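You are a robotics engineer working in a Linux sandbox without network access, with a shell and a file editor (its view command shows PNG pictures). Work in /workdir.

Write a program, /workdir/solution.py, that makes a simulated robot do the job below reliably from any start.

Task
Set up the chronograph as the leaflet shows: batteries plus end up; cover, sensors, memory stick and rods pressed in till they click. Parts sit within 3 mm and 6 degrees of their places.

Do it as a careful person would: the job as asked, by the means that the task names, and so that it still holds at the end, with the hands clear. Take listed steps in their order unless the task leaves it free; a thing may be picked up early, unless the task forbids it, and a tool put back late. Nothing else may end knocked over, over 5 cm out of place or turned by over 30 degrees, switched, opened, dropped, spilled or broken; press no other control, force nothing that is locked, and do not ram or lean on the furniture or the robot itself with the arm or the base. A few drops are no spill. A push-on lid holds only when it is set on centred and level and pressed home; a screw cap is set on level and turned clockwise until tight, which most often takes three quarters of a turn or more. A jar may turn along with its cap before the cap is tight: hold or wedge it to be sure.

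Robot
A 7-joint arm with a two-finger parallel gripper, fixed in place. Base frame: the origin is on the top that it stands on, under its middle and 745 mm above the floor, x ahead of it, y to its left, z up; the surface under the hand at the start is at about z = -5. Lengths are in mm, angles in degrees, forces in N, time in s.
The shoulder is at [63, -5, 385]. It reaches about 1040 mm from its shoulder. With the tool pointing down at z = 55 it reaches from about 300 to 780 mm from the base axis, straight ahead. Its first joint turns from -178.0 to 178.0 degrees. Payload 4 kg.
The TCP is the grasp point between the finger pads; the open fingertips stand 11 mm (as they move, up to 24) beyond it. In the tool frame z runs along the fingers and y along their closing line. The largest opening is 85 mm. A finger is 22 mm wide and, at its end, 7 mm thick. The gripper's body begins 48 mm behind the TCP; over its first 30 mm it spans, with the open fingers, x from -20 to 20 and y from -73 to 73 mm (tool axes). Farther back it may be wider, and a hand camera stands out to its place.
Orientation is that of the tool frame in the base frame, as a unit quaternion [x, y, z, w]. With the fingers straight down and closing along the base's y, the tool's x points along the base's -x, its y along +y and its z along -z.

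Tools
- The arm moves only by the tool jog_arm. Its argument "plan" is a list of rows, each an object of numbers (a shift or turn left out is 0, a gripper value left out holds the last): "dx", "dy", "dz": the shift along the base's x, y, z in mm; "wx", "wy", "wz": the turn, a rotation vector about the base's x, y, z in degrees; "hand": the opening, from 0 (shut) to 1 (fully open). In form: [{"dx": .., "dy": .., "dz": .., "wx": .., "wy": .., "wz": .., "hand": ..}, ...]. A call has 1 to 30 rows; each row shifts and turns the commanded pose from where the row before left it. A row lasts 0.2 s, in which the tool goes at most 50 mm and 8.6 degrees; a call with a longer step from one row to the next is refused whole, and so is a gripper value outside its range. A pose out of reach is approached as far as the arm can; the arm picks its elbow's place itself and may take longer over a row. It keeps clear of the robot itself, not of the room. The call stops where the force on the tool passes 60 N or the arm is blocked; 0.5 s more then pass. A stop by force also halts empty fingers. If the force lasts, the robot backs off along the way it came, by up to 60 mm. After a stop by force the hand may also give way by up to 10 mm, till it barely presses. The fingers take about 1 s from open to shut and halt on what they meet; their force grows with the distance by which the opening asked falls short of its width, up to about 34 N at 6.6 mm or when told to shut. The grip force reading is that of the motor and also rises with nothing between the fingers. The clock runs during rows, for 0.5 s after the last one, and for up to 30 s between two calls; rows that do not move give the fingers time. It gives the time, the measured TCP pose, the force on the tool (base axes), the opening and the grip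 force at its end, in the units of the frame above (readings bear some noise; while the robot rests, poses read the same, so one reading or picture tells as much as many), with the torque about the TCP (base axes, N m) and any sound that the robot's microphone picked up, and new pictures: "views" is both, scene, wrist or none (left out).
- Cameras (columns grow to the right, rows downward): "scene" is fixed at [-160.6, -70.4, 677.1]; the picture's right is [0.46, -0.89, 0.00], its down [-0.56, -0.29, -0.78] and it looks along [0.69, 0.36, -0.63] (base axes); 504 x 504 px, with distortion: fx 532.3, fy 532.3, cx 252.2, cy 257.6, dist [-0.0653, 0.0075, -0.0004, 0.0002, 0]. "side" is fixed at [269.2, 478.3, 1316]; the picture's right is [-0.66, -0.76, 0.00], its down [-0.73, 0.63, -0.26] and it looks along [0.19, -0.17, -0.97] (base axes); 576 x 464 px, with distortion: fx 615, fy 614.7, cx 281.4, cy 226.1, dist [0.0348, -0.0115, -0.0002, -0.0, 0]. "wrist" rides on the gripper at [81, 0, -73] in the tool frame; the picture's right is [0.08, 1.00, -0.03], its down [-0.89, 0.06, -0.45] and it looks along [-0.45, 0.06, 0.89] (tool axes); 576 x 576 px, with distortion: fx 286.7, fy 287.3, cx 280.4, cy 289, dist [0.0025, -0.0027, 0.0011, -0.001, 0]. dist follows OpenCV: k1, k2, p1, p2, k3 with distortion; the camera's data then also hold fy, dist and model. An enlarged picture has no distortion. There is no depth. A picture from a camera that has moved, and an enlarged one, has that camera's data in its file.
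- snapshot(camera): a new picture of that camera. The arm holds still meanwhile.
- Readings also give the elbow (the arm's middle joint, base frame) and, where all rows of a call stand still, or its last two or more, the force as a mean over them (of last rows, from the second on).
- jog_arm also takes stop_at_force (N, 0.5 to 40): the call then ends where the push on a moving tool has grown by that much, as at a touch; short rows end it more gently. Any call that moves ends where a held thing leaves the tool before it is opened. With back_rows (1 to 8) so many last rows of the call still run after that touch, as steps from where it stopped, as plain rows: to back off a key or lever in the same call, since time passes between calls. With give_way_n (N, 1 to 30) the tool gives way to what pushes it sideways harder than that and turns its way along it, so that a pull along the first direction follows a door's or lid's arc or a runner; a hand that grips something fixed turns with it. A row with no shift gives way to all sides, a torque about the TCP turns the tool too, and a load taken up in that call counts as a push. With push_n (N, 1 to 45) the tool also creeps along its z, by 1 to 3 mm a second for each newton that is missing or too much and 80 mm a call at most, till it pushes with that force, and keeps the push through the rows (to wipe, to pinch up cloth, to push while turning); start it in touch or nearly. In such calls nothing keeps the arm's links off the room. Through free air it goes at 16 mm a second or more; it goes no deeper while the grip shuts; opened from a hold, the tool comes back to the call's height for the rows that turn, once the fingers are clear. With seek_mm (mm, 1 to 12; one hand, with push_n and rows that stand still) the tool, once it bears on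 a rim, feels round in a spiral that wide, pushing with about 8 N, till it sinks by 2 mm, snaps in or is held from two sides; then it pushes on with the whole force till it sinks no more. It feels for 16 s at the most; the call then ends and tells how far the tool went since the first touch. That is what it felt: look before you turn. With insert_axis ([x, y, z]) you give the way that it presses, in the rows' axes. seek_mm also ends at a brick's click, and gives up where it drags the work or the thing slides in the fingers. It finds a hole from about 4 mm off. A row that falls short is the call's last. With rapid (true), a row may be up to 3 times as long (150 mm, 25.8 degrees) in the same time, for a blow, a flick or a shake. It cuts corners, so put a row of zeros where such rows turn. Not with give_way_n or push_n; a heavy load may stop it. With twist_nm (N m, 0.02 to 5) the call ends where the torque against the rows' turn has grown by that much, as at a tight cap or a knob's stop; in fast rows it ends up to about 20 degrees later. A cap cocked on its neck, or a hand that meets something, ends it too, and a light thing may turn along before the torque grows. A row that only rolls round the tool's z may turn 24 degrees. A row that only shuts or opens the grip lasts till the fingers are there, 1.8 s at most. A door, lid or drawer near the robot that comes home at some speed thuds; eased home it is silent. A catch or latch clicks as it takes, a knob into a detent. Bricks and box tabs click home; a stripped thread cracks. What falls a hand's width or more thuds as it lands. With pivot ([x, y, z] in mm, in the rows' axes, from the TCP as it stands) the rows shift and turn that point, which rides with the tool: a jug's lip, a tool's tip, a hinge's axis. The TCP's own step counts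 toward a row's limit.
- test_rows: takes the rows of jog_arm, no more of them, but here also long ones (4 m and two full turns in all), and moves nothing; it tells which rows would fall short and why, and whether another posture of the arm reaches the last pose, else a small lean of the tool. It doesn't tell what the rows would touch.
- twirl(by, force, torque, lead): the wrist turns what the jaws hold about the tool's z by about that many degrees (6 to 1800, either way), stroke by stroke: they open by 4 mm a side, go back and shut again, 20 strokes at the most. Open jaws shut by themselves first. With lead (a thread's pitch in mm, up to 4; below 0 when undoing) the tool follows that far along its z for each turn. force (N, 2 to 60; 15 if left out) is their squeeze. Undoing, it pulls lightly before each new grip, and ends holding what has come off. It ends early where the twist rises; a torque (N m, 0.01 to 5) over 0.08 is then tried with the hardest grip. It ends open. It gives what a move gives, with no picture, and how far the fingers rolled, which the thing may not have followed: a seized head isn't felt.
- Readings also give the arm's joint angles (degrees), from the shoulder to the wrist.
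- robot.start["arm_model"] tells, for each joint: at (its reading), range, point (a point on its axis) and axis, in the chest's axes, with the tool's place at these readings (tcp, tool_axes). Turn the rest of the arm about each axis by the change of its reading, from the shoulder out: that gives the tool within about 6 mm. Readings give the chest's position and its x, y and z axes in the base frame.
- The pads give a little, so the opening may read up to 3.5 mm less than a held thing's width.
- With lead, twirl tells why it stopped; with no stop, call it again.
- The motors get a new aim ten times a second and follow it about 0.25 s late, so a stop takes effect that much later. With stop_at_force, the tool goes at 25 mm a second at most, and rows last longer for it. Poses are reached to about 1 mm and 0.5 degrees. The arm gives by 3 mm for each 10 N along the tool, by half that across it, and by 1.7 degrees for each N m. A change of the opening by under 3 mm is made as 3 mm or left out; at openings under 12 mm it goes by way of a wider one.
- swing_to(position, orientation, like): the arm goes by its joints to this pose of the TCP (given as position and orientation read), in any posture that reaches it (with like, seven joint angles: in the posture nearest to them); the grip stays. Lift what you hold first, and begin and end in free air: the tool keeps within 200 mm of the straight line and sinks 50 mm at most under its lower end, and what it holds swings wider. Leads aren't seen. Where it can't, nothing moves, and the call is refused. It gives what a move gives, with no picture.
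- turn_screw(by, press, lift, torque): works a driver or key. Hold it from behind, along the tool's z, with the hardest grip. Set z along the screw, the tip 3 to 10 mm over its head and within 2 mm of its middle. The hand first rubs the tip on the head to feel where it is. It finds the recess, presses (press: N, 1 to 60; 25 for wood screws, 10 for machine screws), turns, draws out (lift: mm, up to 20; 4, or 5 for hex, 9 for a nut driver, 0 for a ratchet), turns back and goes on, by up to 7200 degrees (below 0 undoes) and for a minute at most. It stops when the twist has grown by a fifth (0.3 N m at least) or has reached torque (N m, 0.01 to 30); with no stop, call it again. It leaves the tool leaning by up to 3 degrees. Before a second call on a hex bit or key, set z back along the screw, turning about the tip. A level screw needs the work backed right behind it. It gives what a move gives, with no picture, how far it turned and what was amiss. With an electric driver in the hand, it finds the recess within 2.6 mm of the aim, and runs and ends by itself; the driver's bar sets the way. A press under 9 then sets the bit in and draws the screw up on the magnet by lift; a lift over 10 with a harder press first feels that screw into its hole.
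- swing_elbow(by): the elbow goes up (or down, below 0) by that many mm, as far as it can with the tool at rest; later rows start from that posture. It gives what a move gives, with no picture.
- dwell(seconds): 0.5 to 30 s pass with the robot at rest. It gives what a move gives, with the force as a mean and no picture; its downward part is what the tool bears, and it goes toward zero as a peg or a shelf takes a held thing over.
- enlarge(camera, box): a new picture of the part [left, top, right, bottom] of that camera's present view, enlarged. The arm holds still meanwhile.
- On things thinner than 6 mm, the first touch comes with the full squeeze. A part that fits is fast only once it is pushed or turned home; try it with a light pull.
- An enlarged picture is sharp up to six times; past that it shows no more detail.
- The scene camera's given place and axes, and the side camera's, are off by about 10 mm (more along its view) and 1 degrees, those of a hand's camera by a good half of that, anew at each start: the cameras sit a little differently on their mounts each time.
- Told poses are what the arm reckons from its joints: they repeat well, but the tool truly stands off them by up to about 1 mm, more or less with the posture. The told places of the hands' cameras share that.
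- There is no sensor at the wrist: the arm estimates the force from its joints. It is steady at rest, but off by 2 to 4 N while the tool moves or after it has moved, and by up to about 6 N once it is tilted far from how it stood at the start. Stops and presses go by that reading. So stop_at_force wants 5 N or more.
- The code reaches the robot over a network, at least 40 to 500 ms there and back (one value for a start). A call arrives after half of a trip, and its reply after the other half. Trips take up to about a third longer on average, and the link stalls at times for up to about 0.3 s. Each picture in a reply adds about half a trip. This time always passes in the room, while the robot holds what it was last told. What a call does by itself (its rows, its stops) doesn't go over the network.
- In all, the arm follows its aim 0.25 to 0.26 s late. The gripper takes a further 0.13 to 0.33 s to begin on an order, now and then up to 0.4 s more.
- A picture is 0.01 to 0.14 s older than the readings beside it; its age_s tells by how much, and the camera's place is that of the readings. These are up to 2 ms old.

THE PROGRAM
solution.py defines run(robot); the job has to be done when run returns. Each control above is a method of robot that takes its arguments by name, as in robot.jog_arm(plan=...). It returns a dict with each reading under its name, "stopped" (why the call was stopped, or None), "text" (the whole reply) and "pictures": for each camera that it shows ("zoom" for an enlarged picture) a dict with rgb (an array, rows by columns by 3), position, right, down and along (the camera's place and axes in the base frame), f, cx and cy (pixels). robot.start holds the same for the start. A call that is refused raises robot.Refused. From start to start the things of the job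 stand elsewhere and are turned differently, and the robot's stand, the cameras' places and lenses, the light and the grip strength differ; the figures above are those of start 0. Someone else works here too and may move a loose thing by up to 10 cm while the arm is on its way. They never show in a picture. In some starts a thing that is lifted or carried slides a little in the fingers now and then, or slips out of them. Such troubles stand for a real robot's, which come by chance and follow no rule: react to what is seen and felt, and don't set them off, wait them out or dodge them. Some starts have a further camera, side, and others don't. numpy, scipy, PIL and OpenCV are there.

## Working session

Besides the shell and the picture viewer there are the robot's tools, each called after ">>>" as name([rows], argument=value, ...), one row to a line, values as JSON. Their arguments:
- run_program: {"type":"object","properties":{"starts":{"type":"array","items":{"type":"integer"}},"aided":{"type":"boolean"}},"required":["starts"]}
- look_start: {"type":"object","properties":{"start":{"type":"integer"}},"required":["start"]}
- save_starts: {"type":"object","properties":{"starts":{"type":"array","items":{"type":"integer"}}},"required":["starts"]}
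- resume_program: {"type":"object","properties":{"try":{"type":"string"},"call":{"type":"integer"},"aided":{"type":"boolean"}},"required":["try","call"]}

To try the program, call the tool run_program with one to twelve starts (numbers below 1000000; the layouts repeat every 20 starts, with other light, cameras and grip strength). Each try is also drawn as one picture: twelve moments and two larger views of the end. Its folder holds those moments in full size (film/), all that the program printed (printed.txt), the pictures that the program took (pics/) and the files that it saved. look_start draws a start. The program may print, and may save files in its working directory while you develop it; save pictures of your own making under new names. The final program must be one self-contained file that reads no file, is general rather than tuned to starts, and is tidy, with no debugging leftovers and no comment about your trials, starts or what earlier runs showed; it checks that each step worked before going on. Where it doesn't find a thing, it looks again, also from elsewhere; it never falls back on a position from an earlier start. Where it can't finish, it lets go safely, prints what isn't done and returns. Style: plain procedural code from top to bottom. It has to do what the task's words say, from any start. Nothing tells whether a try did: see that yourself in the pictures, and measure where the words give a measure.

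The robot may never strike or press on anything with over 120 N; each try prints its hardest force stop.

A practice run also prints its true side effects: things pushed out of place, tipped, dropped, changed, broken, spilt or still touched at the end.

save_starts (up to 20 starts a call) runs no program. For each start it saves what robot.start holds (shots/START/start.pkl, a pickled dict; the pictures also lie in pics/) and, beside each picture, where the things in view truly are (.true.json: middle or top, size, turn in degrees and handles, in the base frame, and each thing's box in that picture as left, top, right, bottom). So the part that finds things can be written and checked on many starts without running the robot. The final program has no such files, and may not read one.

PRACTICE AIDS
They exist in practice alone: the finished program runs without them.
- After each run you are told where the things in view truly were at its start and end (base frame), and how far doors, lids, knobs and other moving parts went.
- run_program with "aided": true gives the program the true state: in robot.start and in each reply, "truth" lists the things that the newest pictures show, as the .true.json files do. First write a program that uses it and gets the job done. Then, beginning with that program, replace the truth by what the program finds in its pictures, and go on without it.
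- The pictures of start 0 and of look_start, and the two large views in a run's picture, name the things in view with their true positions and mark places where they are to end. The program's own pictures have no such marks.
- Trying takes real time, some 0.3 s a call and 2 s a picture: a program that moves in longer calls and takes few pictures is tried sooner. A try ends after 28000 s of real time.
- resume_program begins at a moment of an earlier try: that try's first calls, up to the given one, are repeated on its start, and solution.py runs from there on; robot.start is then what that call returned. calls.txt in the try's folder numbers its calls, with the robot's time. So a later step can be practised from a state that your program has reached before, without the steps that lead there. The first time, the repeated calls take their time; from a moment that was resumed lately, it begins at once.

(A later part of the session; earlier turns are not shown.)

```bash
cd /workdir && cat src/c_fit.py src/d_find.py
```

```text
# ---------------------------------------------------------------- pictures

def told_camera(picture):
    pose = shift(*picture["position"])
    pose[:3, :3] = np.c_[picture["right"], picture["down"], picture["along"]]
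    return pose


def camera(picture):
    return picture["told"] @ job["camera fix"]


def pixels(picture, points):
    """Where points given in the camera's frame fall in the picture."""
    depth = np.maximum(points[..., 2:], 1.0)
    return picture["f"] * points[..., :2] / depth + [picture["cx"], picture["cy"]]


def project(picture, points):
    return pixels(picture, apply(np.linalg.inv(camera(picture)), points))


def at_height(picture, pixel, z):
    """The point at height z that is seen at this pixel."""
    pose = camera(picture)
    ray = pose[:3, :3] @ [pixel[0] - picture["cx"], pixel[1] - picture["cy"], picture["f"]]
    return pose[:3, 3] + ray * (z - pose[2, 3]) / min(ray[2], -1e-6)


def take(box):
    """An enlarged picture of this box of the hand camera's view."""
    picture = dict(job["robot"].enlarge(camera="wrist", box=[int(v) for v in box])["pictures"]["zoom"])
    picture["told"] = told_camera(picture)
    job["tool"] = picture["told"] @ np.linalg.inv(job["mount"])
    picture["tool"] = job["tool"]
    picture["hand"] = hand_boxes()
    picture["tone"] = np.log(picture["rgb"].astype(np.float32) + 14)
    return picture


def zoom(point, radius):
    """A picture of what lies within radius of the point."""
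    lens = job["lens"]
    height, width = lens["rgb"].shape[:2]
    seen = apply(np.linalg.inv(job["tool"] @ job["mount"] @ job["camera fix"]), point)[0]
    half = lens["f"] * radius * length(seen) / max(seen[2], 1.0) ** 2
    half = int(np.clip(half, width / 12, min(width, height) / 2))
    u, v = np.clip(pixels(lens, seen), half, [width - half, height - half]).astype(int)
    return take([u - half, v - half, u + half, v + half])


def sample(image, places):
    flat = places.reshape(-1, places.shape[-2], 2).astype(np.float32)
    values = cv2.remap(image, flat, None, cv2.INTER_LINEAR)
    return values.reshape(places.shape[:-1] + image.shape[2:])


def slopes(picture, blur, places, normals):
    """The colour steps across and along the given edge normals, at these places."""
    blur = 1.5 ** max(0, round(np.log(max(blur, 1.0)) / np.log(1.5)))
    if job.get("slopes of") is not picture:
        job["slopes of"], job["slopes"] = picture, {}
    if blur not in job["slopes"]:
        smooth = cv2.GaussianBlur(picture["tone"], (0, 0), blur)
        job["slopes"][blur] = [cv2.Sobel(smooth, -1, *order, scale=blur / 3.2) for order in ((1, 0), (0, 1))]
    right, down = (sample(image, places) for image in job["slopes"][blur])
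    x, y = normals[..., :1].astype(np.float32), normals[..., 1:].astype(np.float32)
    return right * x + down * y, down * x - right * y


def hand_boxes():
    """The fingers, the palm and the held part as boxes that hide things from the camera."""
    tool, half, tip = job["tool"], job["opening"] / 2, fingertip(job["opening"])
    boxes = [(tool @ shift(z=-100), np.array([40, 75, 52]), None)]
    for side in (-1, 1):
        boxes.append((tool @ shift(0, side * (half + 5), tip - 19), np.array([12.5, 6.5, 20.5]), None))
        boxes.append((tool @ shift(0, side * (half + 18), tip - 58), np.array([20, 20, 24]), None))
    if job["held"]:
        boxes.append((tool @ job["in hand"], size_of(job["held"]["kind"]) / 2 + 1.5, job["held"]))
    return boxes


def unhidden(eyes, points, own=None, boxes=()):
    """Which points have nothing known between them and the eye, but for the thing own and its riders."""
    boxes = list(boxes) + [(shift(*middle), np.array(size) / 2, None) for middle, size in STAND]
    boxes += [(thing["pose"], size_of(thing["kind"]) / 2, thing["on"]) for thing in known() if thing is not own]
    boxes = [box for box in boxes if own is None or box[2] is not own]
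    frames, half = np.linalg.inv([box[0] for box in boxes]), np.array([box[1] for box in boxes])[:, None]
    start = apply(frames, eyes)
    way = apply(frames, points) - start + 1e-9
    low, high = (-half - start) / way, (half - start) / way
    enter, leave = np.minimum(low, high).max(-1), np.maximum(low, high).min(-1)
    return np.all((enter > leave) | (leave < 0) | (enter > 1 - 1.0 / length(way)), axis=0)


def in_view(picture, points, own=None, boxes=()):
    places = project(picture, points)
    inside = np.all((places > 3) & (places < np.array(picture["rgb"].shape[1::-1]) - 4), axis=-1)
    return inside & unhidden(camera(picture)[None, :3, 3], points, own, picture["hand"] + list(boxes))


# ---------------------------------------------------------------- the edges that a thing shows
# An edge point is a row: place (3), direction (3), and +1 or -1 where a mark is darker or
# lighter than what surrounds it, else 0.

def line(start, end, count, shade=0):
    start, end = np.array(start, float), np.array(end, float)
    steps = ((np.arange(count) + 0.75) / (count + 0.5))[:, None]
    return np.c_[start + steps * (end - start), np.tile(np.r_[unit(end - start), shade], (count, 1))]


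def circle(x, y, z, diameter, count, shade=0):
    angle = np.arange(count) * 360 / count
    c, s, one = cos(angle), sin(angle), np.ones(count)
    return np.c_[x + diameter / 2 * c, y + diameter / 2 * s, z * one, -s, c, 0 * one, shade * one]


def rectangle(x, y, z, long, wide, step, shade=0):
    corners = np.array([[-1, -1, 0], [1, -1, 0], [1, 1, 0], [-1, 1, 0], [-1, -1, 0]])
    corners = corners * [long / 2, wide / 2, 0] + [x, y, z]
    return np.vstack([line(a, b, max(3, int(length(b - a) / step)), shade) for a, b in zip(corners, corners[1:])])


def box_outline(size, rounding, eye, step, z=0.0):
    """The silhouette of a box with rounded edges whose middle lies at height z."""
    half, axes, middle, rows = np.array(size) / 2, np.eye(3), np.array([0, 0, z]), [np.zeros((0, 7))]
    eye = eye - middle
    for k, i, j in ((0, 1, 2), (1, 2, 0), (2, 0, 1)):
        for a, b in ((1, 1), (1, -1), (-1, 1), (-1, -1)):
            if (a * eye[i] > half[i]) != (b * eye[j] > half[j]):
                core = a * (half[i] - rounding) * axes[i] + b * (half[j] - rounding) * axes[j]
                out = unit((eye - core)[j] * axes[i] - (eye - core)[i] * axes[j])
                edge = middle + core + rounding * out * np.sign(a * out[i] + b * out[j])
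                reach = (half[k] - rounding) * axes[k]
                squeeze = np.sqrt(max(0.0, 1 - unit(eye - core)[k] ** 2))
                rows.append(line(edge - reach, edge + reach, int(size[k] * squeeze / step)))
    return np.vstack(rows)


def round_outline(diameter, low, high, eye, count, rims=(True, True)):
    """The two sides of a cylinder, and what shows of its lower and upper rim."""
    radius, away = diameter / 2, length(eye[:2])
    rows = [np.zeros((0, 7))]
    if away > 1.5 * radius:
        for side in (-1, 1):
            x, y = turn("z", bearing(eye) + side * np.degrees(np.arccos(radius / away)))[:2, 0] * radius
            rows.append(line((x, y, low), (x, y, high), int(count * min(1.0, 2 * away / length(eye)))))
    for z, faces_eye, wanted in ((low, eye[2] < low, rims[0]), (high, eye[2] > high, rims[1])):
        rim = circle(0, 0, z, diameter, 32)
        if wanted:
            rows.append(rim if faces_eye else rim[rim[:, :2] @ eye[:2] > radius * (radius + 0.04 * length(eye))])
    return np.vstack(rows)


BASE_MARKS = np.vstack(
    [circle(x, y, 18, 12.7, 20, 1) for x in (-115, 115) for y in (-38, 38)]
    + [rectangle(x, 0, 18, 30.9, 36.6, 5, 1) for x in (-115, 115)]
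    + [rectangle(x, 0, 18.4, 12.2, 36.2, 5) for x in (-140, 140)]
    + [circle(x, 22, 23, 15, 20, 1) for x in (-30, 0, 30)]
    + [rectangle(-25, -32, 18.3, 67.7, 23.2, 4, -1), rectangle(55, -30, 18, 12.6, 5.1, 2, 1),
       rectangle(0, 0, 18, 299.7, 109.8, 9)])
LEAFLET_MARKS = np.vstack([rectangle(0, 0, 1, 404, 315, 16, -1), rectangle(101.5, -114.5, 1, 112, 63, 8, 1)])
BLOCK_MARKS = np.vstack([circle(27.5, y, 12, 15.4, 20, 1) for y in (-27.5, 27.5, 82.5)])


def outline(kind, eye):
    """The edge points of a thing at its nominal size, seen from eye in its own frame."""
    if kind == "base":
        return BASE_MARKS
    if kind == "block":
        return np.vstack([BLOCK_MARKS, box_outline(SIZE[kind], 0, eye, 9)])
    if kind == "leaflet":
        return LEAFLET_MARKS
    if kind == "battery":
        return np.vstack([round_outline(14, -25, 8, eye, 12, (True, False)),
                          round_outline(14, 8, 23.4, eye, 3, (eye[2] > 8, True))])
    if kind == "rod":
        shaft = round_outline(12, -72, 55, eye, 12)[::2]
        behind_pin = (shaft[:, 2] > 54.9) & (shaft[:, :2] @ unit(eye[:2]) < -4) & (length(eye[:2]) > 0.1 * eye[2])
        pin = round_outline(8, 55, 71, eye, 14)
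        near_rim = (pin[:, 2] > 70.9) & (pin[:, :2] @ eye[:2] > 16)
        return np.vstack([shaft[~behind_pin], pin[~near_rim]])
    if kind == "stick":
        return box_outline((18, 9, 34), 2.0, eye, 1.5, z=6)
    if kind == "cover":
        return box_outline(SIZE[kind], 1.0, eye, 3.5)
    if kind == "screen":
        holes = [circle(0, y, 7, 9.2, 24, 1) for y in (-38, 38) if eye[2] > 7]
        return np.vstack(holes + [box_outline(SIZE[kind], 1.0, eye, 5)])
    window = [rectangle(0, 0, 15.3, 8, 26, 2, 1)] if unit(eye - [0, 0, 15])[2] > 0.25 else []
    return np.vstack(window + [box_outline(SIZE[kind], 1.5, eye, 3)])


# ---------------------------------------------------------------- fitting edges to pictures

def stretch(scale):
    return np.diag([scale, scale, scale, 1.0])


def scaled(kind, pose):
    return pose @ stretch(size_of(kind)[0] / SIZE[kind][0])


def seen_edges(picture, thing, view, most=1000):
    """A thing's visible edge points with their pixels, normals and pixels per mm.

    view leads from the thing's nominal frame to the camera's.
    """
    eye, boxes = np.linalg.inv(view)[:3, 3], []
    edges = outline(thing["kind"], eye)
    for rider in riders(thing):
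        place = np.linalg.inv(scaled(thing["kind"], thing["pose"])) @ scaled(rider["kind"], rider["pose"])
        boxes.append((camera(picture) @ view @ place, np.array(SIZE[rider["kind"]]) / 2, None))
    edges = edges[::1 + len(edges) // most]
    total = len(edges)
    edges = edges[in_view(picture, apply(camera(picture) @ view, edges[:, :3]), thing, boxes)]
    points = apply(view, edges[:, :3])
    places = pixels(picture, points)
    along = unit(pixels(picture, apply(view, edges[:, :3] + 0.1 * edges[:, 3:6])) - places)
    return {"points": edges[:, :3], "shade": edges[:, 6], "places": places, "total": total,
            "normals": np.c_[-along[:, 1], along[:, 0]], "density": picture["f"] / np.maximum(points[:, 2], 1.0)}


def edge_strength(picture, edges, places, blur):
    """How strongly an edge of the expected direction and shade shows at places (point, place, 2)."""
    across, along = slopes(picture, blur, places, edges["normals"][:, None])
    shade = edges["shade"][:, None]
    strength = np.where(shade == 0, length(across), shade * across.sum(-1) / np.sqrt(3))
    return np.maximum(strength - length(along), 0)


def match_edges(picture, thing, view, span):
    """Adds to the seen edges the strongest step within span mm of each."""
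    edges = seen_edges(picture, thing, view)
    if len(edges["points"]) < 4:
        return None
    density = np.median(edges["density"])
    reach = max(span * density, 2.5)
    steps = np.linspace(-reach, reach, 41)
    places = edges["places"][:, None] + steps[:, None] * edges["normals"][:, None]
    strength = edge_strength(picture, edges, places, max(reach / 7, 0.2 * density))
    best = np.argmax(strength * (1 - 0.4 * (steps / reach) ** 2), axis=1)
    peak = strength[np.arange(len(best)), best]
    near = np.abs(steps - steps[best][:, None]) <= max(reach / 4, 1.5)
    share = np.maximum(strength - 0.6 * peak[:, None], 0) * near + 1e-9
    offset = (share * steps).sum(1) / share.sum(1)
    edges["found"] = edges["places"] + offset[:, None] * edges["normals"]
    edges["weight"] = peak ** 2 / (peak ** 2 + 0.12 ** 2) * (best > 0) * (best < 40)
    edges["agrees"] = (np.abs(offset) < max(0.5 * density, 1.0)) & (peak > 0.07)
    return edges


def fit(pictures, thing, views, slack, spans):
    """Finds the numbers x for which views(x), one view a picture, lay a thing's edges on the pictures'.

    slack tells how far each number may be from 0. Gives x, the share of the visible edge points
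    that agree, and the count of those.
    """
    slack = np.array(slack, float)
    x = np.zeros(len(slack))

    def match_all(span):
        matches = [match_edges(picture, thing, view, span) for picture, view in zip(pictures, views(x * slack))]
        return [(index, match) for index, match in enumerate(matches) if match]

    def misses(numbers):
        now = views(numbers * slack)
        return np.concatenate([
            ((pixels(pictures[i], apply(now[i], m["points"])) - m["found"]) * m["normals"]).sum(1) / m["density"]
            for i, m in matches])

    for span in spans:
        matches = match_all(span)
        if not matches:
            return x * slack, 0.0, 0
        weight = np.concatenate([match["weight"] for _, match in matches])
        noise = np.concatenate([np.maximum(span / 4, 0.5 / match["density"]) for _, match in matches])
        miss = misses(x)
        slope = np.array([(misses(x + step) - miss) / 1e-3 for step in 1e-3 * np.eye(len(x))]).T
        change = np.zeros(len(x))
        for _ in range(8):
            trust = weight / (noise ** 2 + (miss + slope @ change) ** 2) / 4
            change = -np.linalg.solve((slope.T * trust) @ slope + np.eye(len(x)), (slope.T * trust) @ miss + x)
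        x = x + change
    agrees = np.concatenate([match["agrees"] for _, match in match_all(1.5)] + [[False]])
    return x * slack, agrees.mean(), int(agrees.sum())


def refine(pictures, thing, pose, slack=(5, 5, 0, 0, 0, 5), spans=(3, 2, 1.2, 0.8)):
    """Fits a thing's pose; slack is that of its shift and turn in base axes."""
    def views(x):
        return [np.linalg.inv(camera(picture)) @ scaled(thing["kind"], moved(pose, x)) for picture in pictures]

    x, share, count = fit(pictures, thing, views, slack, spans)
    return moved(pose, x), share * min(1.0, count / 20)


def slide(picture, thing, pose, span):
    """Shifts a pose on its level, by up to span mm, to where its edges show best. Gives a score too."""
    edges = seen_edges(picture, thing, np.linalg.inv(camera(picture)) @ scaled(thing["kind"], pose), most=130)
    if len(edges["points"]) < 12:
        return 0.0, pose
    steps = np.linspace(-span, span, 15) * np.median(edges["density"])
    shifts = grid(steps, steps).T
    strength = edge_strength(picture, edges, edges["places"][:, None] + shifts, 0.7 * (steps[1] - steps[0]))
    scores = (strength / (strength + 0.25)).sum(0) / (len(strength) + 0.15 * edges["total"])
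    anchor = apply(scaled(thing["kind"], pose), edges["points"]).mean(0)
    place = at_height(picture, project(picture, anchor)[0] + shifts[np.argmax(scores)], anchor[2])
    return scores.max(), shift(*place - anchor) @ pose


# ---------------------------------------------------------------- finding things

RED, GREEN, BLUE, YELLOW, DARK = (1, -1, 0), (-0.8, 1, -0.2), (-1, 0, 1), (0.8, 0.7, -1), (-0.7, -0.3, 0)
PATCHES = {  # what catches the eye on a thing: its colour, radius and place, and how sure that place is
    "base": [(RED, 9, (140, 0, 18), 16), (GREEN, 9, (-140, 0, 18), 16)],
    "leaflet": [(DARK, 40, (101.5, -114.5, 1), 35)],
    "block": [(YELLOW, 9, (27.5, -82.5, 29), 10), (DARK, 7, (27.5, 27.5, 12), 8)],
    "screen": [(DARK, 4.5, (0, 38, 7), 6)], "cover": [(DARK, 28, (0, 0, 0), 28)],
    "green sensor": [(GREEN, 19, (0, 0, 0), 12)], "red sensor": [(RED, 19, (0, 0, 0), 12)],
    "battery": [(BLUE, 8, (0, 0, -8), 8)], "stick": [(YELLOW, 9, (0, 0, 6), 10)], "rod": [(DARK, 5, (0, 0, 63), 8)],
}
LEAST_TINT = {"green sensor": 0.45, "red sensor": 0.5, "battery": 0.25, "stick": 0.3, "cover": -0.3}
SURE = 0.32  # the merit from which on a close look proves a find
FAIR = 0.2  # the merit that bears out a thing where it is expected


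def patches(picture, colour, radius):
    """The pixels at which round patches of that colour stand out most, each with its contrast."""
    eye = camera(picture)
    shrink = max(1.0, radius * picture["f"] * -eye[2, 2] / (eye[2, 3] - job["table"]) / 4)
    small = cv2.resize(picture["tone"] @ np.float32(colour), None, None, 1 / shrink, 1 / shrink, cv2.INTER_AREA)
    small = cv2.GaussianBlur(small, (0, 0), 1.6)
    ring = [np.pad(small, 9, "edge")[9 + int(v):, 9 + int(u):][:len(small), :small.shape[1]]
            for u, v in circle(0, 0, 0, 17, 12)[:, :2]]
    contrast = cv2.GaussianBlur(small - np.sort(ring, axis=0)[8], (0, 0), 1.2)
    rows, columns = np.nonzero((contrast == cv2.dilate(contrast, np.ones((9, 9)))) & (contrast > 0.1))
    found = [(contrast[v, u], (np.array([u, v]) + 0.5) * shrink - 0.5) for v, u in zip(rows, columns)]
    return sorted(found, key=lambda patch: -patch[0])[:40]


def rests(kind, fallen):
    """The poses in which a thing can rest on the level z = 0, but for its turn about z."""
    turns = [turn("x", 54 if kind == "leaflet" else 0)]
    if fallen:
        turns += [turn("y", 90)] + ([] if kind in ("battery", "rod", "screen") else [turn("x", 90), turn("x", 180)])
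    return [shift(z=np.abs(rest[2, :3]) @ size_of(kind) / 2) @ rest for rest in turns]


def level_at(point):
    """The height of what a thing dropped there comes to lie on."""
    for thing in known():
        half = size_of(thing["kind"]) / 2
        within = np.all(np.abs(apply(np.linalg.inv(thing["pose"]), point)[0, :2]) < half[:2])
        if within and thing["kind"] in ("base", "block"):
            return thing["pose"][2, 3] + half[2]
    return job["table"]


def leads(pictures, kind, patch, fallen):
    """Where such a patch shows, the most striking first, each with the pose that puts the patch at the origin."""
    colour, radius, place, span = patch
    seen = [(contrast, pixel, picture) for picture in pictures for contrast, pixel in patches(picture, colour, radius)]
    seen.sort(key=lambda one: -one[0] / (150 + outside(at_height(one[2], one[1], job["table"]))))
    found = []
    for rest in rests(kind, fallen):
        anchor, kept = apply(scaled(kind, rest), place)[0], []
        for _, pixel, picture in seen:
            level = level_at(at_height(picture, pixel, job["table"] + 30 + anchor[2])) if fallen else job["table"]
            point = at_height(picture, pixel, level + anchor[2])
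            twins = [other["told"] for other, at, _ in kept if length(at - point) < span + 6]
            fresh = len(twins) < 2 and all(length(gap(twin, picture["told"])) > 20 for twin in twins)
            if fresh and length(point[:2]) < 1100 and in_view(picture, point[None])[0]:
                kept.append((picture, point, shift(*-anchor) @ rest))
                if len(kept) > 6 + len(pictures):
                    break
        found += kept
    return found


def examine(picture, thing, poses, span, slack=(8, 8, 0, 0, 0, 8)):
    """The best fit near these poses, and its merit: about 0.5 where the thing is there."""
    tries = sorted((slide(picture, thing, pose, span) for pose in poses), key=lambda one: -one[0])
    spans = [width for width in (9, 6, 4) if width < span / 2] + [3, 2, 1.2, 0.8]
    fits = [refine([picture], thing, pose, slack, spans) for _, pose in tries[:2]]
    merits = [share * slide(picture, thing, pose, 0.7)[0] for pose, share in fits]
    return max(merits), fits[np.argmax(merits)][0]


def colour_suits(picture, thing, pose):
    """Whether a thing shows more of its own colour than the picture as a whole does."""
    if thing["kind"] not in LEAST_TINT:
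        return True
    colour, _, place, _ = PATCHES[thing["kind"]][0]
    pose = scaled(thing["kind"], pose) @ shift(*place)
    facing = min(SIZE[thing["kind"]]) / 2 * unit(apply(np.linalg.inv(pose), camera(picture)[:3, 3])[0, :2])
    points = apply(pose, [(*facing, z) for z in range(-14, 7, 4)])
    points = points[in_view(picture, points, thing)]
    least = np.median(picture["tone"][::8, ::8] @ colour) + LEAST_TINT[thing["kind"]]
    return len(points) > 0 and np.median(sample(picture["tone"], project(picture, points)) @ colour) > least


def candidates(pictures, thing, fallen=False, height_slack=0):
    """Poses at which the pictures may show a thing, as (merit, pose, picture), the best first."""
    kind, found, kept = thing["kind"], [], []
    for patch in PATCHES[kind]:
        for picture, point, rest in leads(pictures, kind, patch, fallen):
            across = length((np.abs(rest[:3, :3]) @ size_of(kind))[:2])
            count = 1 if kind in ROUND and rest[2, 2] > 0.9 else int(np.clip(across / 2, 25, 75))
            poses = shift(*point) @ turn("z", np.arange(count) * 360 / count) @ rest
            merit, pose = examine(picture, thing, poses, patch[3], (8, 8, height_slack, 0, 0, 8))
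            if merit > 0.1 and colour_suits(picture, thing, pose):
                found.append((merit, pose, picture))
    for one in sorted(found, key=lambda one: -one[0] / (500 + outside(one[1][:3, 3]))):
        if all(length(gap(one[1], other[1])[:3]) > 20 for other in kept):
            kept.append(one)
    #D log('candidates', kind, len(pictures), [(round(m, 2), p[:3, 3].round().astype(int).tolist()) for m, p, _ in kept[:4]])
    return kept


# ---------------------------------------------------------------- looking about

def survey(again=False):
    """Pictures of the whole table from high above; again, from other places than at first."""
    places = [(-80, 320), (-48, 380), (-16, 430), (16, 430), (48, 430), (80, 400)]
    if again:
        places = [(-100, 290), (-64, 270), (-32, 340), (0, 430), (32, 330), (64, 430)]
    pictures = []
    for azimuth, out in places[::1 if job["joints"][0] < 10 else -1]:
        if go_to_one((shift(*SHOULDER[:2]) @ turn("z", azimuth) @ shift(out, 0, 440) @ downward(90, 26))[None]):
            width = job["lens"]["rgb"].shape[1]
            pictures += [take(width * np.array([left, 0.12, left + 0.5, 0.62])) for left in (0, 0.25, 0.5)]
    return pictures


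def look_at(point, radius, earlier=()):
    """A list with one picture of a place, from where it shows well and otherwise than in the earlier pictures."""
    heading, tilt, distance = grid(np.arange(0, 360, 30), (-15, 0, 12), (370, 480, 620))
    poses = viewing(point, heading, tilt, distance)
    eyes = (poses @ job["mount"])[:, :3, 3]
    cost = np.where(poses[:, 2, 3] > 225, distance / 250 + np.abs(tilt) / 30, np.inf)
    for spot in point + np.vstack([circle(0, 0, 0, 0.7 * radius, 6)[:, :3], np.zeros(3)]):
        cost += 0.8 * ~unhidden(eyes, spot[None])
    for picture in earlier:
        cost += 5 * (length(unit(eyes - point) - unit(camera(picture)[:3, 3] - point)) < 0.3)
    return [zoom(point, radius)] if go_to_one(poses, cost) else []


def look_round(point, radius):
    """Pictures of the ground round a point, from three sides."""
    wide, close = [], []
    for _ in range(3):
        for picture in look_at(point, radius, wide):
            wide.append(picture)
            close += [zoom(point + spot, 0.6 * radius) for spot in circle(0, 0, 0, 1.1 * radius, 4)[:, :3]]
    return close


def search(pictures, thing, fallen=False):
    """Finds a thing that the pictures hint at, if a closer look bears that out. Tells whether it did."""
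    kind = thing["kind"]
    for hint, pose, _ in candidates(pictures, thing, fallen)[:3]:
        if hint > SURE and not fallen:
            claim(kind, pose)
        close = []
        for _ in range(1 + (hint > FAIR)):
            close += look_at(pose[:3, 3], length(size_of(kind)) / 2 + 35, close)
            for merit, found, _ in candidates(close[-1:], thing, fallen)[:1]:
                if merit > SURE:
                    put(thing, found)
                    claim(kind, found)
                    return True
    return False


def search_about(point, thing):
    """Looks for a thing round a point, then all over the table. A part may have fallen over."""
    reach = length(size_of(thing["kind"])) / 2
    for look in (lambda: look_at(point, reach + 130), lambda: look_round(point, 280), lambda: survey(True), survey):
        pictures = look()
        if any(search(pictures, thing, fallen) for fallen in (False, True)[:1 + (thing["kind"] in STEPS)]):
            return True
    return False


def find_unscaled(pictures, thing, scale):
    """Finds a thing of unknown scale, which follows from its standing on the table."""
    for merit, pose, picture in candidates(pictures, thing, height_slack=25)[:1]:
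        if merit > FAIR:
            eye = camera(picture)[:3, 3]
            factor = (eye[2] - job["table"]) / (eye[2] - pose[2, 3] + rests(thing["kind"], False)[0][2, 3])
            job[scale] *= factor
            put(thing, shift(*(factor - 1) * (pose[:3, 3] - eye)) @ pose)
            return True
    return False


def views_of_base(base):
    """Close pictures of the base with the hand turned and tilted in many ways."""
    pictures, top = [], apply(scaled("base", base["pose"]), [0, 0, 18])[0]
    for heading, tilt, distance in ((130, 8, 290), (60, 20, 300), (0, 0, 290), (-60, 35, 310), (-130, 8, 290)):
        aside, lean, back = grid((0, -20, 20), (0, -10, 10, -20), (0, 50, 100))
        poses = viewing(top, bearing(top - SHOULDER) + heading + aside, tilt + lean, distance + back)
        if go_to_one(poses, np.abs(aside) / 20 + np.abs(lean) / 10 + back / 50):
            pictures.append(zoom(top, 185))
    return pictures


def calibrate(base, pictures):
    """Finds the camera's true place on the hand, the kit's scale and the table's height from views of the base."""
    sightings = []
    for picture in pictures:
        pose = slide(picture, base, slide(picture, base, base["pose"], 30)[1], 10)[1]
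        pose, share = refine([picture], base, pose, (10, 10, 25, 2, 2, 3), (8, 6, 4, 3, 2, 1.2, 0.8))
        edges = seen_edges(picture, base, np.linalg.inv(camera(picture)) @ scaled("base", pose))
        if share > 0.6 and len(edges["points"]) > 0.45 * edges["total"]:
            sightings.append((picture, edges))
    if len(sightings) < 5:
        return False
    slack = np.array([5, 5, 12, 0.7, 0.7, 0.7, 15, 15, 15, 0, 0, 3, 0.05])

    def misses(numbers):
        x, rows = numbers * slack, [numbers]
        pose = scaled("base", moved(base["pose"], x[6:12])) @ stretch(1 + x[12])
        for picture, edges in sightings:
            view = np.linalg.inv(camera(picture) @ nudge(x)) @ pose
            miss = pixels(picture, apply(view, edges["points"])) - edges["places"]
            rows.append(0.2 * (miss / edges["density"][:, None]).ravel())
        return np.concatenate(rows)

    best = least_squares(misses, np.zeros(len(slack))).x * slack
    job["camera fix"] = job["camera fix"] @ nudge(best)
    job["scale"] *= 1 + best[12]
    base["pose"] = moved(base["pose"], best[6:12])
    job["table"] = base["pose"][2, 3] - size_of("base")[2] / 2
    return True


def take_stock():
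    """Finds the base, the leaflet and the parts. Gives what is missing, if anything."""
    base, leaflet, pictures = new_thing("base"), new_thing("leaflet"), []
    job["base"] = base
    for again in (False, True):
        pictures += survey(again)
        base["lost"] = leaflet["lost"] = True
        found = [find_unscaled(pictures, base, "scale"), find_unscaled(pictures, leaflet, "leaflet scale")]
        if all(found) and calibrate(base, pictures + views_of_base(base)):
            break
    else:
        return "leaflet" if leaflet["lost"] else "base"
    leaflet["lost"] = True
    find_unscaled(pictures, leaflet, "leaflet scale")
    for thing in (base, leaflet):
        thing["lost"] = False
        claim(thing["kind"], thing["pose"])
    middle = base["pose"][:3, 3]
    for kind in ["green sensor", "red sensor", "block", "screen", "screen", "cover"] + ["battery"] * 3:
        thing = new_thing(kind)
        for inside, x, y, depth in IN_BLOCK if kind == "block" else ():
            place = np.array([x, y, 12 - depth + SIZE[inside][2] / 2]) * job["scale"]
            new_thing(inside, shift(*place), thing, depth * job["scale"])
        if not search(pictures, thing):
            pictures += look_round(middle, 300)
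            if not search(pictures, thing) and not search_about(base["pose"][:3, 3], thing):
                return kind
        if kind == "block":
            middle = thing["pose"][:3, 3]
    return None
```

```bash
cd /workdir && cat src/e_work.py
```

```text
# ---------------------------------------------------------------- choosing a grip

def alike(kind):
    """The turns that leave a part looking the same."""
    return turn("z", np.arange(0, 360, 15 if kind in ROUND else 180))


def seat_pose(kind, seat):
    place = np.array([*seat, STEPS[kind]["foot"] - 18 + SIZE[kind][2] / 2]) * job["scale"]
    return job["base"]["pose"] @ shift(*place)


def way_in(kind, mark):
    """How far above its seat a part is when its foot is level with the rim, or with what it passes over."""
    return (STEPS[kind][mark] - STEPS[kind]["foot"]) * job["scale"]


def taking_ways(part, tools):
    lifted = shift(z=part["depth"] + 8) @ tools
    return np.stack([tools @ shift(z=-65), tools, lifted, lifted @ shift(z=-40)], axis=1)


def setting_ways(tools, height):
    above = shift(z=height + 12) @ tools
    return np.stack([above @ shift(z=-35), above, tools, tools @ shift(z=-60)], axis=1)


def grips(part, rough):
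    """The grips that suit a part as it rests, as arrays: cost, the tool's pose, the part's pose in the hand
    once it is held, its width and the opening to come with. Rough grips are for tight places: they are
    shallow, may lie off the middle, and may be askew so that the closing fingers turn the part."""
    kind, size, upright = part["kind"], size_of(part["kind"]), part["pose"][2, 2] > 0.9
    sides = np.arange(0, 360, 15 if kind in ROUND else 90)
    tilts = (0, 10, -10, 20, -20, 30, -30, 40, -40, 48, 56)
    if rough:
        side, tilt, end, skew, lean, play = grid(sides, tilts, (-1, 0, 1), (-40, -27, -14, 0, 14, 27, 40),
                                                 (-24, -12, 0, 12, 24), (6,))
    else:
        side, tilt, end, skew, lean, play = grid(sides, tilts, (0,), (0,), (0,), (12, 6))
    width, long = np.where(side % 180 == 90, size[:2, None], size[1::-1, None])
    end = end * np.maximum(long / 2 - 18, 0)
    hold = size[2] - 10 if rough else STEPS[kind]["hold"] * job["scale"]
    inset = min(7.0, (size[2] - hold) / 2)
    height = hold + inset * cos(tilt) + (3 if rough else 11) * abs(sin(tilt)) - size[2] / 2
    spot = turn("z", side) @ shift(end, 0, height if upright else size[2] / 8)
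    askew = turn("z", skew) @ turn("x", lean)
    hand = downward(0, tilt) @ shift(z=inset - fingertip(np.minimum(width, 85)))
    tools = part["pose"] @ spot @ askew @ hand
    opening = (width + 22 * abs(sin(skew))) / cos(skew) + 20 * abs(sin(lean)) + play
    lowest = ((part["pose"] @ spot)[:, 2, 3] + inset * tools[:, 2, 2] - 11 * abs(tools[:, 2, 0])
              - (opening / 2 + 7) * abs(tools[:, 2, 1]))
    level = part["pose"][2, 3] - np.abs(part["pose"][2, :3]) @ size / 2
    hand = hand @ shift(z=np.maximum(0, level + 1.6 - lowest) / np.minimum(tools[:, 2, 2], -0.5))
    cost = abs(tilt) / 15 + (tilt / 25) ** 2 + abs(end) / 20 + (skew / 16) ** 2 + (lean / 10) ** 2 + 18 / play + 3 * rough
    usable = (abs((part["pose"] @ spot)[:, 2, 1]) < 0.14) & (tools[:, 2, 2] < -0.5) & (opening < 85)
    return [values[usable] for values in (cost, part["pose"] @ spot @ askew @ hand, np.linalg.inv(spot @ hand), width,
                                          np.ceil(opening))]


def plans(part, seat):
    """Ways to take a part, the best first. Those that don't let it go straight to its seat count as dear."""
    kind, found = part["kind"], []
    may_be_rough = part["pose"][2, 2] > 0.9 and kind not in ROUND and not part["on"]
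    for rough in (False, True)[:1 + may_be_rough]:
        costs, tools, in_hand, widths, openings = grips(part, rough)
        joints = np.zeros((len(costs), 7))
        for opening in np.unique(openings):
            these = openings == opening
            cost, joints[these] = way_costs(taking_ways(part, tools[these]), hand_balls(opening), [part])
            costs[these] += cost
        setting = {}
        for i in np.argsort(costs):
            if not costs[i] < min([plan["cost"] for plan in found] + [np.inf]) + 1.5:
                break
            grip = np.linalg.inv(in_hand[i])
            key = tuple(np.round(grip[2] if kind in ROUND else grip.ravel(), 2))
            if key not in setting:
                ways = setting_ways(seat_pose(kind, seat) @ alike(kind) @ grip, way_in(kind, "over"))
                setting[key] = way_costs(ways, hand_balls(widths[i] + 9), [part])[0].min()
            found.append({"cost": costs[i] + min(setting[key], 15), "tool": tools[i], "joints": joints[i],
                          "in hand": in_hand[i], "width": widths[i], "opening": openings[i], "rough": rough})
        if any(plan["cost"] < 9 for plan in found):
            break
    return sorted(found, key=lambda plan: plan["cost"])


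def free_spots(part):
    """Poses of a part standing on the table within easy reach, with room all round."""
    out, azimuth = grid(np.arange(290, 701, 15), np.arange(-100, 101, 2))
    spots = np.c_[SHOULDER[0] + out * cos(azimuth), out * sin(azimuth), 0 * out + job["table"]]
    size, room = size_of(part["kind"]), 120 - 2 * outside(spots)
    for other in known():
        flat = shift(*other["pose"][:3, 3]) @ turn("z", bearing(other["pose"][:, 0]))
        half = np.abs(flat[:3, :3].T @ other["pose"][:3, :3]) @ size_of(other["kind"]) / 2
        beyond = (np.abs(apply(np.linalg.inv(flat), spots)) - half)[:, :2]
        room = np.minimum(room, length(np.maximum(beyond, 0)))
    room -= length(size[:2]) / 2
    cost = np.maximum(0, 50 - room) / 8 + np.abs(out - 480) / 150 + length(spots - part["pose"][:3, 3]) / 300
    best = []
    for index in np.argsort(cost):
        if room[index] > 6 and len(best) < 4 and all(length(spots[index] - spot) > 40 for spot in best):
            best.append(spots[index])
    return np.array([shift(*spot) @ turn("z", angle) @ shift(z=size[2] / 2)
                     for spot in best for angle in range(0, 360, 30)])
```

```bash
cd /workdir && cat src/f_job.py; cat sm.sh lg.sh
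```

```text
# ---------------------------------------------------------------- checking on things

def close_look(part, pose, span, slack=(8, 8, 0, 0, 0, 8)):
    """The merit and the pose of a part near a pose, in a picture from where the hand is."""
    top = 25 if part["kind"] == "rod" else 0
    point = apply(scaled(part["kind"], pose), [0, 0, top])[0]
    picture = zoom(point, length(size_of(part["kind"])) / 2 - top + span)
    merit, seen = examine(picture, part, [pose], span, slack)
    #D log('close_look', part['kind'], round(merit, 2), gap(pose, seen))
    return merit, seen


def find_again(thing, point=None):
    """Looks for a thing that may have been moved, or have fallen near point. Tells whether it was found."""
    kind, pictures = thing["kind"], []
    #D log('!! find_again', kind)
    if thing["on"] and not find_again(thing["on"]):
        return False
    for _ in range(2):
        pictures += look_at(thing["pose"][:3, 3], length(size_of(kind)) / 2 + 35, pictures)
        for picture in pictures[-1:]:
            merit, pose = examine(picture, thing, [thing["pose"]], 5 if thing["on"] else 15)
            #D log('   merit', round(merit, 2), gap(thing['pose'], pose))
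            if merit > (FAIR if thing["on"] else SURE):
                put(thing, pose)
                return True
    thing.update(lost=True, on=None, depth=0.0)
    return search_about(thing["pose"][:3, 3] if point is None else point, thing)


def check_in_hand(unsure=False):
    """Measures how the part lies in the fingers, in which it may have slid. Tells whether it shows there."""
    part, believed = job["held"], job["in hand"]
    kind, size = part["kind"], size_of(part["kind"])
    picture = zoom((job["tool"] @ believed)[:3, 3], length(size) / 2 + 8)
    to_camera, down = np.linalg.inv(camera(picture)) @ job["tool"], -job["tool"][2, :3]

    def fit_from(guess, slack):
        """x: a shift and turn, a slide downward, and an error of the camera in judging distance."""
        def lie(x):
            return moved(guess, x[:6] + x[6] * np.r_[down, 0, 0, 0])

        def views(x):
            return [to_camera @ scaled(kind, lie(x)) @ stretch(1 + x[7])]

        x, share, count = fit([picture], part, views, slack, (4, 3, 2, 1.2, 0.8))
        #D DBG['x'] = x
        return share * min(1.0, count / 10), lie(x)

    share, seen = fit_from(believed, (0.3, 0.3, 0.3, 0.3, 0.7, 1, 4, 0.015))
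    #D log('   first', round(share, 2), DBG['x'] * [1, 1, 1, 1, 1, 1, 1, 100])
    if unsure or share < 0.6:
        guesses = [moved(believed, np.r_[sunk * down + [ahead, 0, 0], 0, tipped, 0])
                   for sunk, ahead, tipped in grid((-5, 0, 6, 12), (0, -6, 6), (0, -14, 14)).T]
        fits = [(share + 0.03, seen)] + [fit_from(guess, (4, 1, 4, 2, 10, 4, 0, 0.004)) for guess in guesses]
        share, seen = max(fits, key=lambda one: one[0])
    corners = grid(*np.c_[-size, size] / 2).T
    change = length(apply(seen, corners) - apply(believed, corners)).max()
    #D log('in_hand', kind, round(share, 2), gap(believed, seen), round(change, 1))
    if share > 0.5 and (kind not in ROUND or change > 1.8):
        job["in hand"] = seen
    return share > 0.5


def check_base(seat):
    """Measures the base anew from where the hand is, most finely at a seat. Tells whether it shows there."""
    base = job["base"]
    spot = apply(scaled("base", base["pose"]), [*seat, 18])[0]
    pictures = [zoom(base["pose"][:3, 3], 170), zoom(spot, 60)]
    pose, share = refine(pictures, base, base["pose"], (3, 3, 0, 0, 0, 1))
    #D log('base', round(share, 2), gap(base['pose'], pose))
    if share > 0.55:
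        put(base, refine(pictures[1:], base, pose, (0.5, 0.5, 0, 0, 0, 0), (1, 0.6))[0])
    return share > 0.55


# ---------------------------------------------------------------- taking a part

def creep(pose, way, distances):
    """Nears a pose from the given side in ever shorter steps. Tells whether nothing was in the way."""
    for distance in distances:
        goal = shift(*distance * np.asarray(way)) @ pose
        step = 5 if length(gap(job["tool"], goal)[:3]) > 20 else 2
        if not glide(goal, step, rest=2, stop_at_force=12):
            return False
    return True


def grasp(part, plan, tool):
    """Goes down to a part, grips it and lifts it. Tells whether it is in the hand."""
    if creep(tool, -tool[:3, 2], (22, 6, 0)):
        #D log('creep err', gap(tool, job['tool']))
        set_opening(0)
        if -3.5 < job["opening"] - plan["width"] < (9 if plan["rough"] else 2):
            x, _, z = (np.linalg.inv(job["tool"]) @ tool)[:3, 3]
            job.update({"held": part, "in hand": shift(x, 0, z) @ plan["in hand"], "rough": plan["rough"]})
            glide(shift(z=part["depth"] + 8) @ job["tool"], 5, stop_at_force=35)
            glide(job["tool"] @ shift(z=-40), 10)
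            return True
    #D log('!! grasp failed', job['opening'], plan['width'])
    set_opening(plan["opening"])
    glide(tool @ shift(z=-65), 10)
    return False


def fetch(part, seat):
    """Takes a part up, in a grip that suits its seat. Tells whether that worked."""
    for attempt in range(5):
        options = plans(part, seat)
        #D log('== fetch', part['kind'], seat, [round(p['cost'], 1) for p in options[:3]])
        for plan in options[attempt // 2:][:5] or options:
            set_opening(plan["opening"])
            if travel(plan["tool"] @ shift(z=-65), plan["joints"]):
                merit, pose = close_look(part, part["pose"], 7)
                tool = pose @ np.linalg.inv(part["pose"]) @ plan["tool"]
                if merit > FAIR:
                    put(part, pose)
                    cost, _ = way_costs(taking_ways(part, tool[None]), hand_balls(job["opening"]), [part], margin=-1)
                    if np.isfinite(cost[0]) and grasp(part, plan, tool):
                        return True
                break
        if not find_again(part):
            return False
    return False


# ---------------------------------------------------------------- setting a part down

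def carry_over(goals, height):
    """Carries the held part to above the handiest of some poses; gives that one's index, or None."""
    ways = setting_ways(goals @ np.linalg.inv(job["in hand"]), height)
    for margin in (0.8, -1.5):
        cost, joints = way_costs(ways, hand_balls(job["opening"] + 9), [job["held"]], margin)
        index = first_reached(ways[:, 0], cost, joints)
        if index is not None and not dropped():
            return index
    return None


def lower(tool):
    """Lowers the hand toward a pose, and a little past it, till it touches."""
    glide(shift(z=-8) @ tool, 1.5, rest=0, stop_at_force=7)
    #D log('touch', gap(tool, job['tool']))


def above(tool):
    """How much higher than in that pose the hand is."""
    return job["tool"][2, 3] - tool[2, 3]


def ease_off(idle):
    """Rises till the hand hardly presses; idle is the force that it read in free air."""
    for _ in range(4):
        push = job["force"][2] - idle[2]
        if push > 4:
            glide(shift(z=push / STIFFNESS) @ job["tool"], 4)


def let_go():
    """Opens the fingers a little and backs away from the part."""
    part = job["held"]
    part.update(pose=job["tool"] @ job["in hand"], on=None, depth=0.0)
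    set_opening(job["opening"] + 9)
    job["held"] = None
    glide(job["tool"] @ shift(z=-60), 10)


def insert(part, goal):
    """Brings the held part down into its seat, feeling for it if need be. Tells whether it went in."""
    kind, tool, clicks = part["kind"], goal @ np.linalg.inv(job["in hand"]), job["clicks"]
    rim, over, still = way_in(kind, "rim"), way_in(kind, "over"), [np.zeros(6)] * 6
    if creep(tool, (0, 0, 1), (over + 12, over + 6, over + 2)) and not dropped():
        #D log('creep err', gap(shift(z=over + 2) @ tool, job['tool']), 'rim', round(rim, 1))
        idle = job["force"]
        lower(tool)
        if STEPS[kind]["clicks"] and above(tool) < rim + 7 and not dropped():
            jog(still, push_n=15, insert_axis=[0, 0, -1])
            #D log('push', gap(tool, job['tool']))
        if 5.5 < above(tool) < rim + 7 and job["clicks"] == clicks and not dropped():
            ease_off(idle)
            jog(still, push_n=12, seek_mm=2.5, insert_axis=[0, 0, -1])
            #D log('seek', gap(tool, job['tool']))
        sunk = above(tool) < 5.5 or job["clicks"] > clicks
        ease_off(idle)
        if sunk and not dropped():
            return True
    #D log('!! insert failed')
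    glide(shift(z=over + 12 - above(tool)) @ job["tool"], 4)
    glide(job["tool"] @ shift(z=-35), 10)
    return False


def set_in(part, seat):
    """Carries the held part to its seat, sets it in and lets go. Tells whether that worked."""
    kind, base = part["kind"], job["base"]
    for attempt in range(4):
        index = carry_over(seat_pose(kind, seat) @ alike(kind), way_in(kind, "over"))
        if index is None:
            return False
        if not check_base(seat):
            if not find_again(base):
                return False
            continue
        check_in_hand(unsure=attempt > 0)
        goal = seat_pose(kind, seat) @ alike(kind)[index]
        if insert(part, goal):
            let_go()
            part.update(pose=goal, on=base, depth=way_in(kind, "over"))
            return True
    return False


def put_aside(part):
    """Stands the held part on a free spot of the table and lets go. Tells whether that worked."""
    spots = free_spots(part)
    #D log('!! put_aside', len(spots))
    index = carry_over(spots, 0) if len(spots) else None
    if index is None:
        return False
    check_in_hand()
    tool = spots[index] @ np.linalg.inv(job["in hand"])
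    creep(tool, (0, 0, 1), (12,))
    idle = job["force"]
    lower(tool)
    ease_off(idle)
    let_go()
    part["pose"] = spots[index]
    return True


def press_home(part):
    """Presses on a part's top with the shut fingers, harder and harder, till it clicks. Tells whether it did."""
    top = apply(part["pose"], [0, 0, size_of(part["kind"])[2] / 2])[0]
    heading, tilt = grid(bearing(job["tool"][:, 0]) + np.arange(0, 360, 30), (0, 12, -12, 24, -24))
    tools = shift(*top) @ downward(heading, tilt) @ shift(9 * np.sign(tilt), 0, -fingertip(0))
    ways = np.stack([shift(z=35) @ tools, shift(z=2) @ tools], axis=1)
    cost, joints = way_costs(ways, hand_balls(0), [part])
    set_opening(0)
    index = first_reached(ways[:, 0], cost + abs(tilt) / 6, joints)
    #D log('press_home', part['kind'], index is not None and tilt[index])
    if index is None:
        return False
    clicks, sunk = job["clicks"], np.zeros(6)
    creep(tools[index], (0, 0, 1), (14, 9))
    idle = job["force"]
    lower(tools[index])
    if above(tools[index]) > -4:
        for force in range(12, 52, 6):
            push = job["force"] - idle
            step = np.r_[push[:2] / 2, push[2] - force, 0, 0, 0].clip(-6, 6) / STIFFNESS
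            jog([step / 2] * 2 + [np.zeros(6)] * 2)
            sunk += step
            if job["clicks"] > clicks or force * above(tools[index]) > 150:
                break
        #D log('pressed', gap(tools[index], job['tool']), job['force'] - idle, job['clicks'] > clicks)
        jog([-sunk / 5] * 5)
    glide(shift(z=50) @ tools[index], 10)
    return job["clicks"] > clicks


# ---------------------------------------------------------------- the job

def all_clicked():
    return job["clicks"] >= sum(STEPS[part["kind"]]["clicks"] for part in riders(job["base"]))


def sits_right(part):
    """Whether a picture shows the part in its seat."""
    pictures = []
    for _ in range(3):
        merit, pose = close_look(part, part["pose"], 3, (2, 2, 0, 0, 0, 3))
        off = gap(part["pose"], pose)
        if merit > FAIR and length(off[:3]) < 3 and length(off[3:]) < 6:
            return True
        pictures += look_at(part["pose"][:3, 3], 100, pictures)
    return False


def mount(kind, seat):
    """Takes a loose part of that kind to a seat and makes it fast there. Tells whether that worked."""
    loose = [part for part in job["things"] if part["kind"] == kind and part["on"] is not job["base"]]
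    part = max(loose, key=lambda part: abs(length(part["pose"][:2, 3] - SHOULDER[:2]) - 450))
    for _ in range(5):
        if not fetch(part, seat):
            return False
        if not dropped():
            check_in_hand(unsure=job["rough"])
        if not job["rough"] and set_in(part, seat):
            for _ in range(2):
                if not all_clicked():
                    press_home(part)
            #D ok = sits_right(part); log('SEATED' if ok and all_clicked() else '!! NOT SEATED', kind, ok, all_clicked()); job['clicks'] = sum(STEPS[p['kind']]['clicks'] for p in riders(job["base"])); return True
            return all_clicked() and sits_right(part)
        if not dropped() and not put_aside(part) and not dropped():
            return False
        if dropped():
            #D log('!! dropped')
            job["held"] = None
            if not find_again(part, np.r_[job["tool"][:2, 3], job["table"]]):
                return False
    return False


def begin(robot):
    job.clear()
    job.update({"robot": robot, "lens": robot.start["pictures"]["wrist"], "camera fix": np.eye(4),
                "scale": 1.0, "leaflet scale": 1.0, "table": -5.0, "things": [], "ground": [np.zeros(2)],
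                "area": np.zeros((1, 3)), "held": None, "clicks": 0})
    note(robot.start)
    job["mount"] = np.linalg.inv(job["tool"]) @ told_camera(job["lens"])
    glide(shift(z=90) @ job["tool"], 40)


def run(robot):
    begin(robot)
    missing = take_stock()
    #D log('STOCK', missing, job['scale'], job['table'], gap(np.eye(4), job['camera fix'])); [log('  ', t['kind'], t['pose'][:3, 3], round(bearing(t['pose'][:, 0]))) for t in job['things']]
    if missing:
        print(f"Nothing is done: the {missing} was not found.")
        return
    todo = [(kind, seat) for kind, step in STEPS.items()
            for seat in sorted(step["seats"], key=lambda seat: length(seat_pose(kind, seat)[:3, 3] - SHOULDER))]
    while todo and mount(*todo[0]):
        todo.pop(0)
    if job["held"]:
        put_aside(job["held"])
    look_at(job["base"]["pose"][:3, 3], 200)
    print("Not done: " + ", ".join(kind for kind, _ in todo) if todo else "The chronograph is set up.")
# summary of run logs: bash sm.sh RUNPREFIX
for d in /workdir/runs/$1*; do echo "--- $(basename $d): $(tail -1 $d/printed.txt | cut -c1-100)"; python3 - $d/log.txt <<'P'
import sys,re
o=[]
for l in open(sys.argv[1]):
    l=l.rstrip()
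    if l.startswith('  #'):
        n=l.split()[0]
        for w in re.findall(r'heard: (?!snap)[a-z, ]+|stopped[^:]*: (?!touch).{0,70}',l): o.append(n+' '+w)
    elif l.startswith('== fetch'): o.append('|'+l[9:12]+n+'('+re.sub(r'.*\[([^,\]]*).*',r'\1',l)+')')
    elif l.startswith('!!') or 'REFUSED' in l: o.append(l.strip()[:32])
    elif l.startswith('seek'): o.append('seek')
    elif l.startswith('pressed'): o.append('P%.0f'%float(l.split('[')[2].split(']')[0].split()[-1])+('' if l.endswith('True') else 'X'))
    elif l.startswith('close_look'): o.append(re.search(r' 0?(\.\d+) \[',l).group(1))
    elif l.startswith(('real',)): o.append(l)
print(' '.join(o))
P
done
# bash lg.sh RUNDIRSUFFIX from to [grep -v pattern]
d=$(ls -d /workdir/runs/*$1 | tail -1)
awk -v a=$2 -v b=$3 '/^  #/{n=substr($1,2)+0} n>=a&&n<=b' $d/log.txt | grep -v -E "${4:-zzzz}" | sed -E 's/ [0-9]+s (jog_a|swing)/ \1/; s/stop_at_force/saf/; s/jog_a //; s/  +/ /g; s/, /,/g' | cut -c1-190
```

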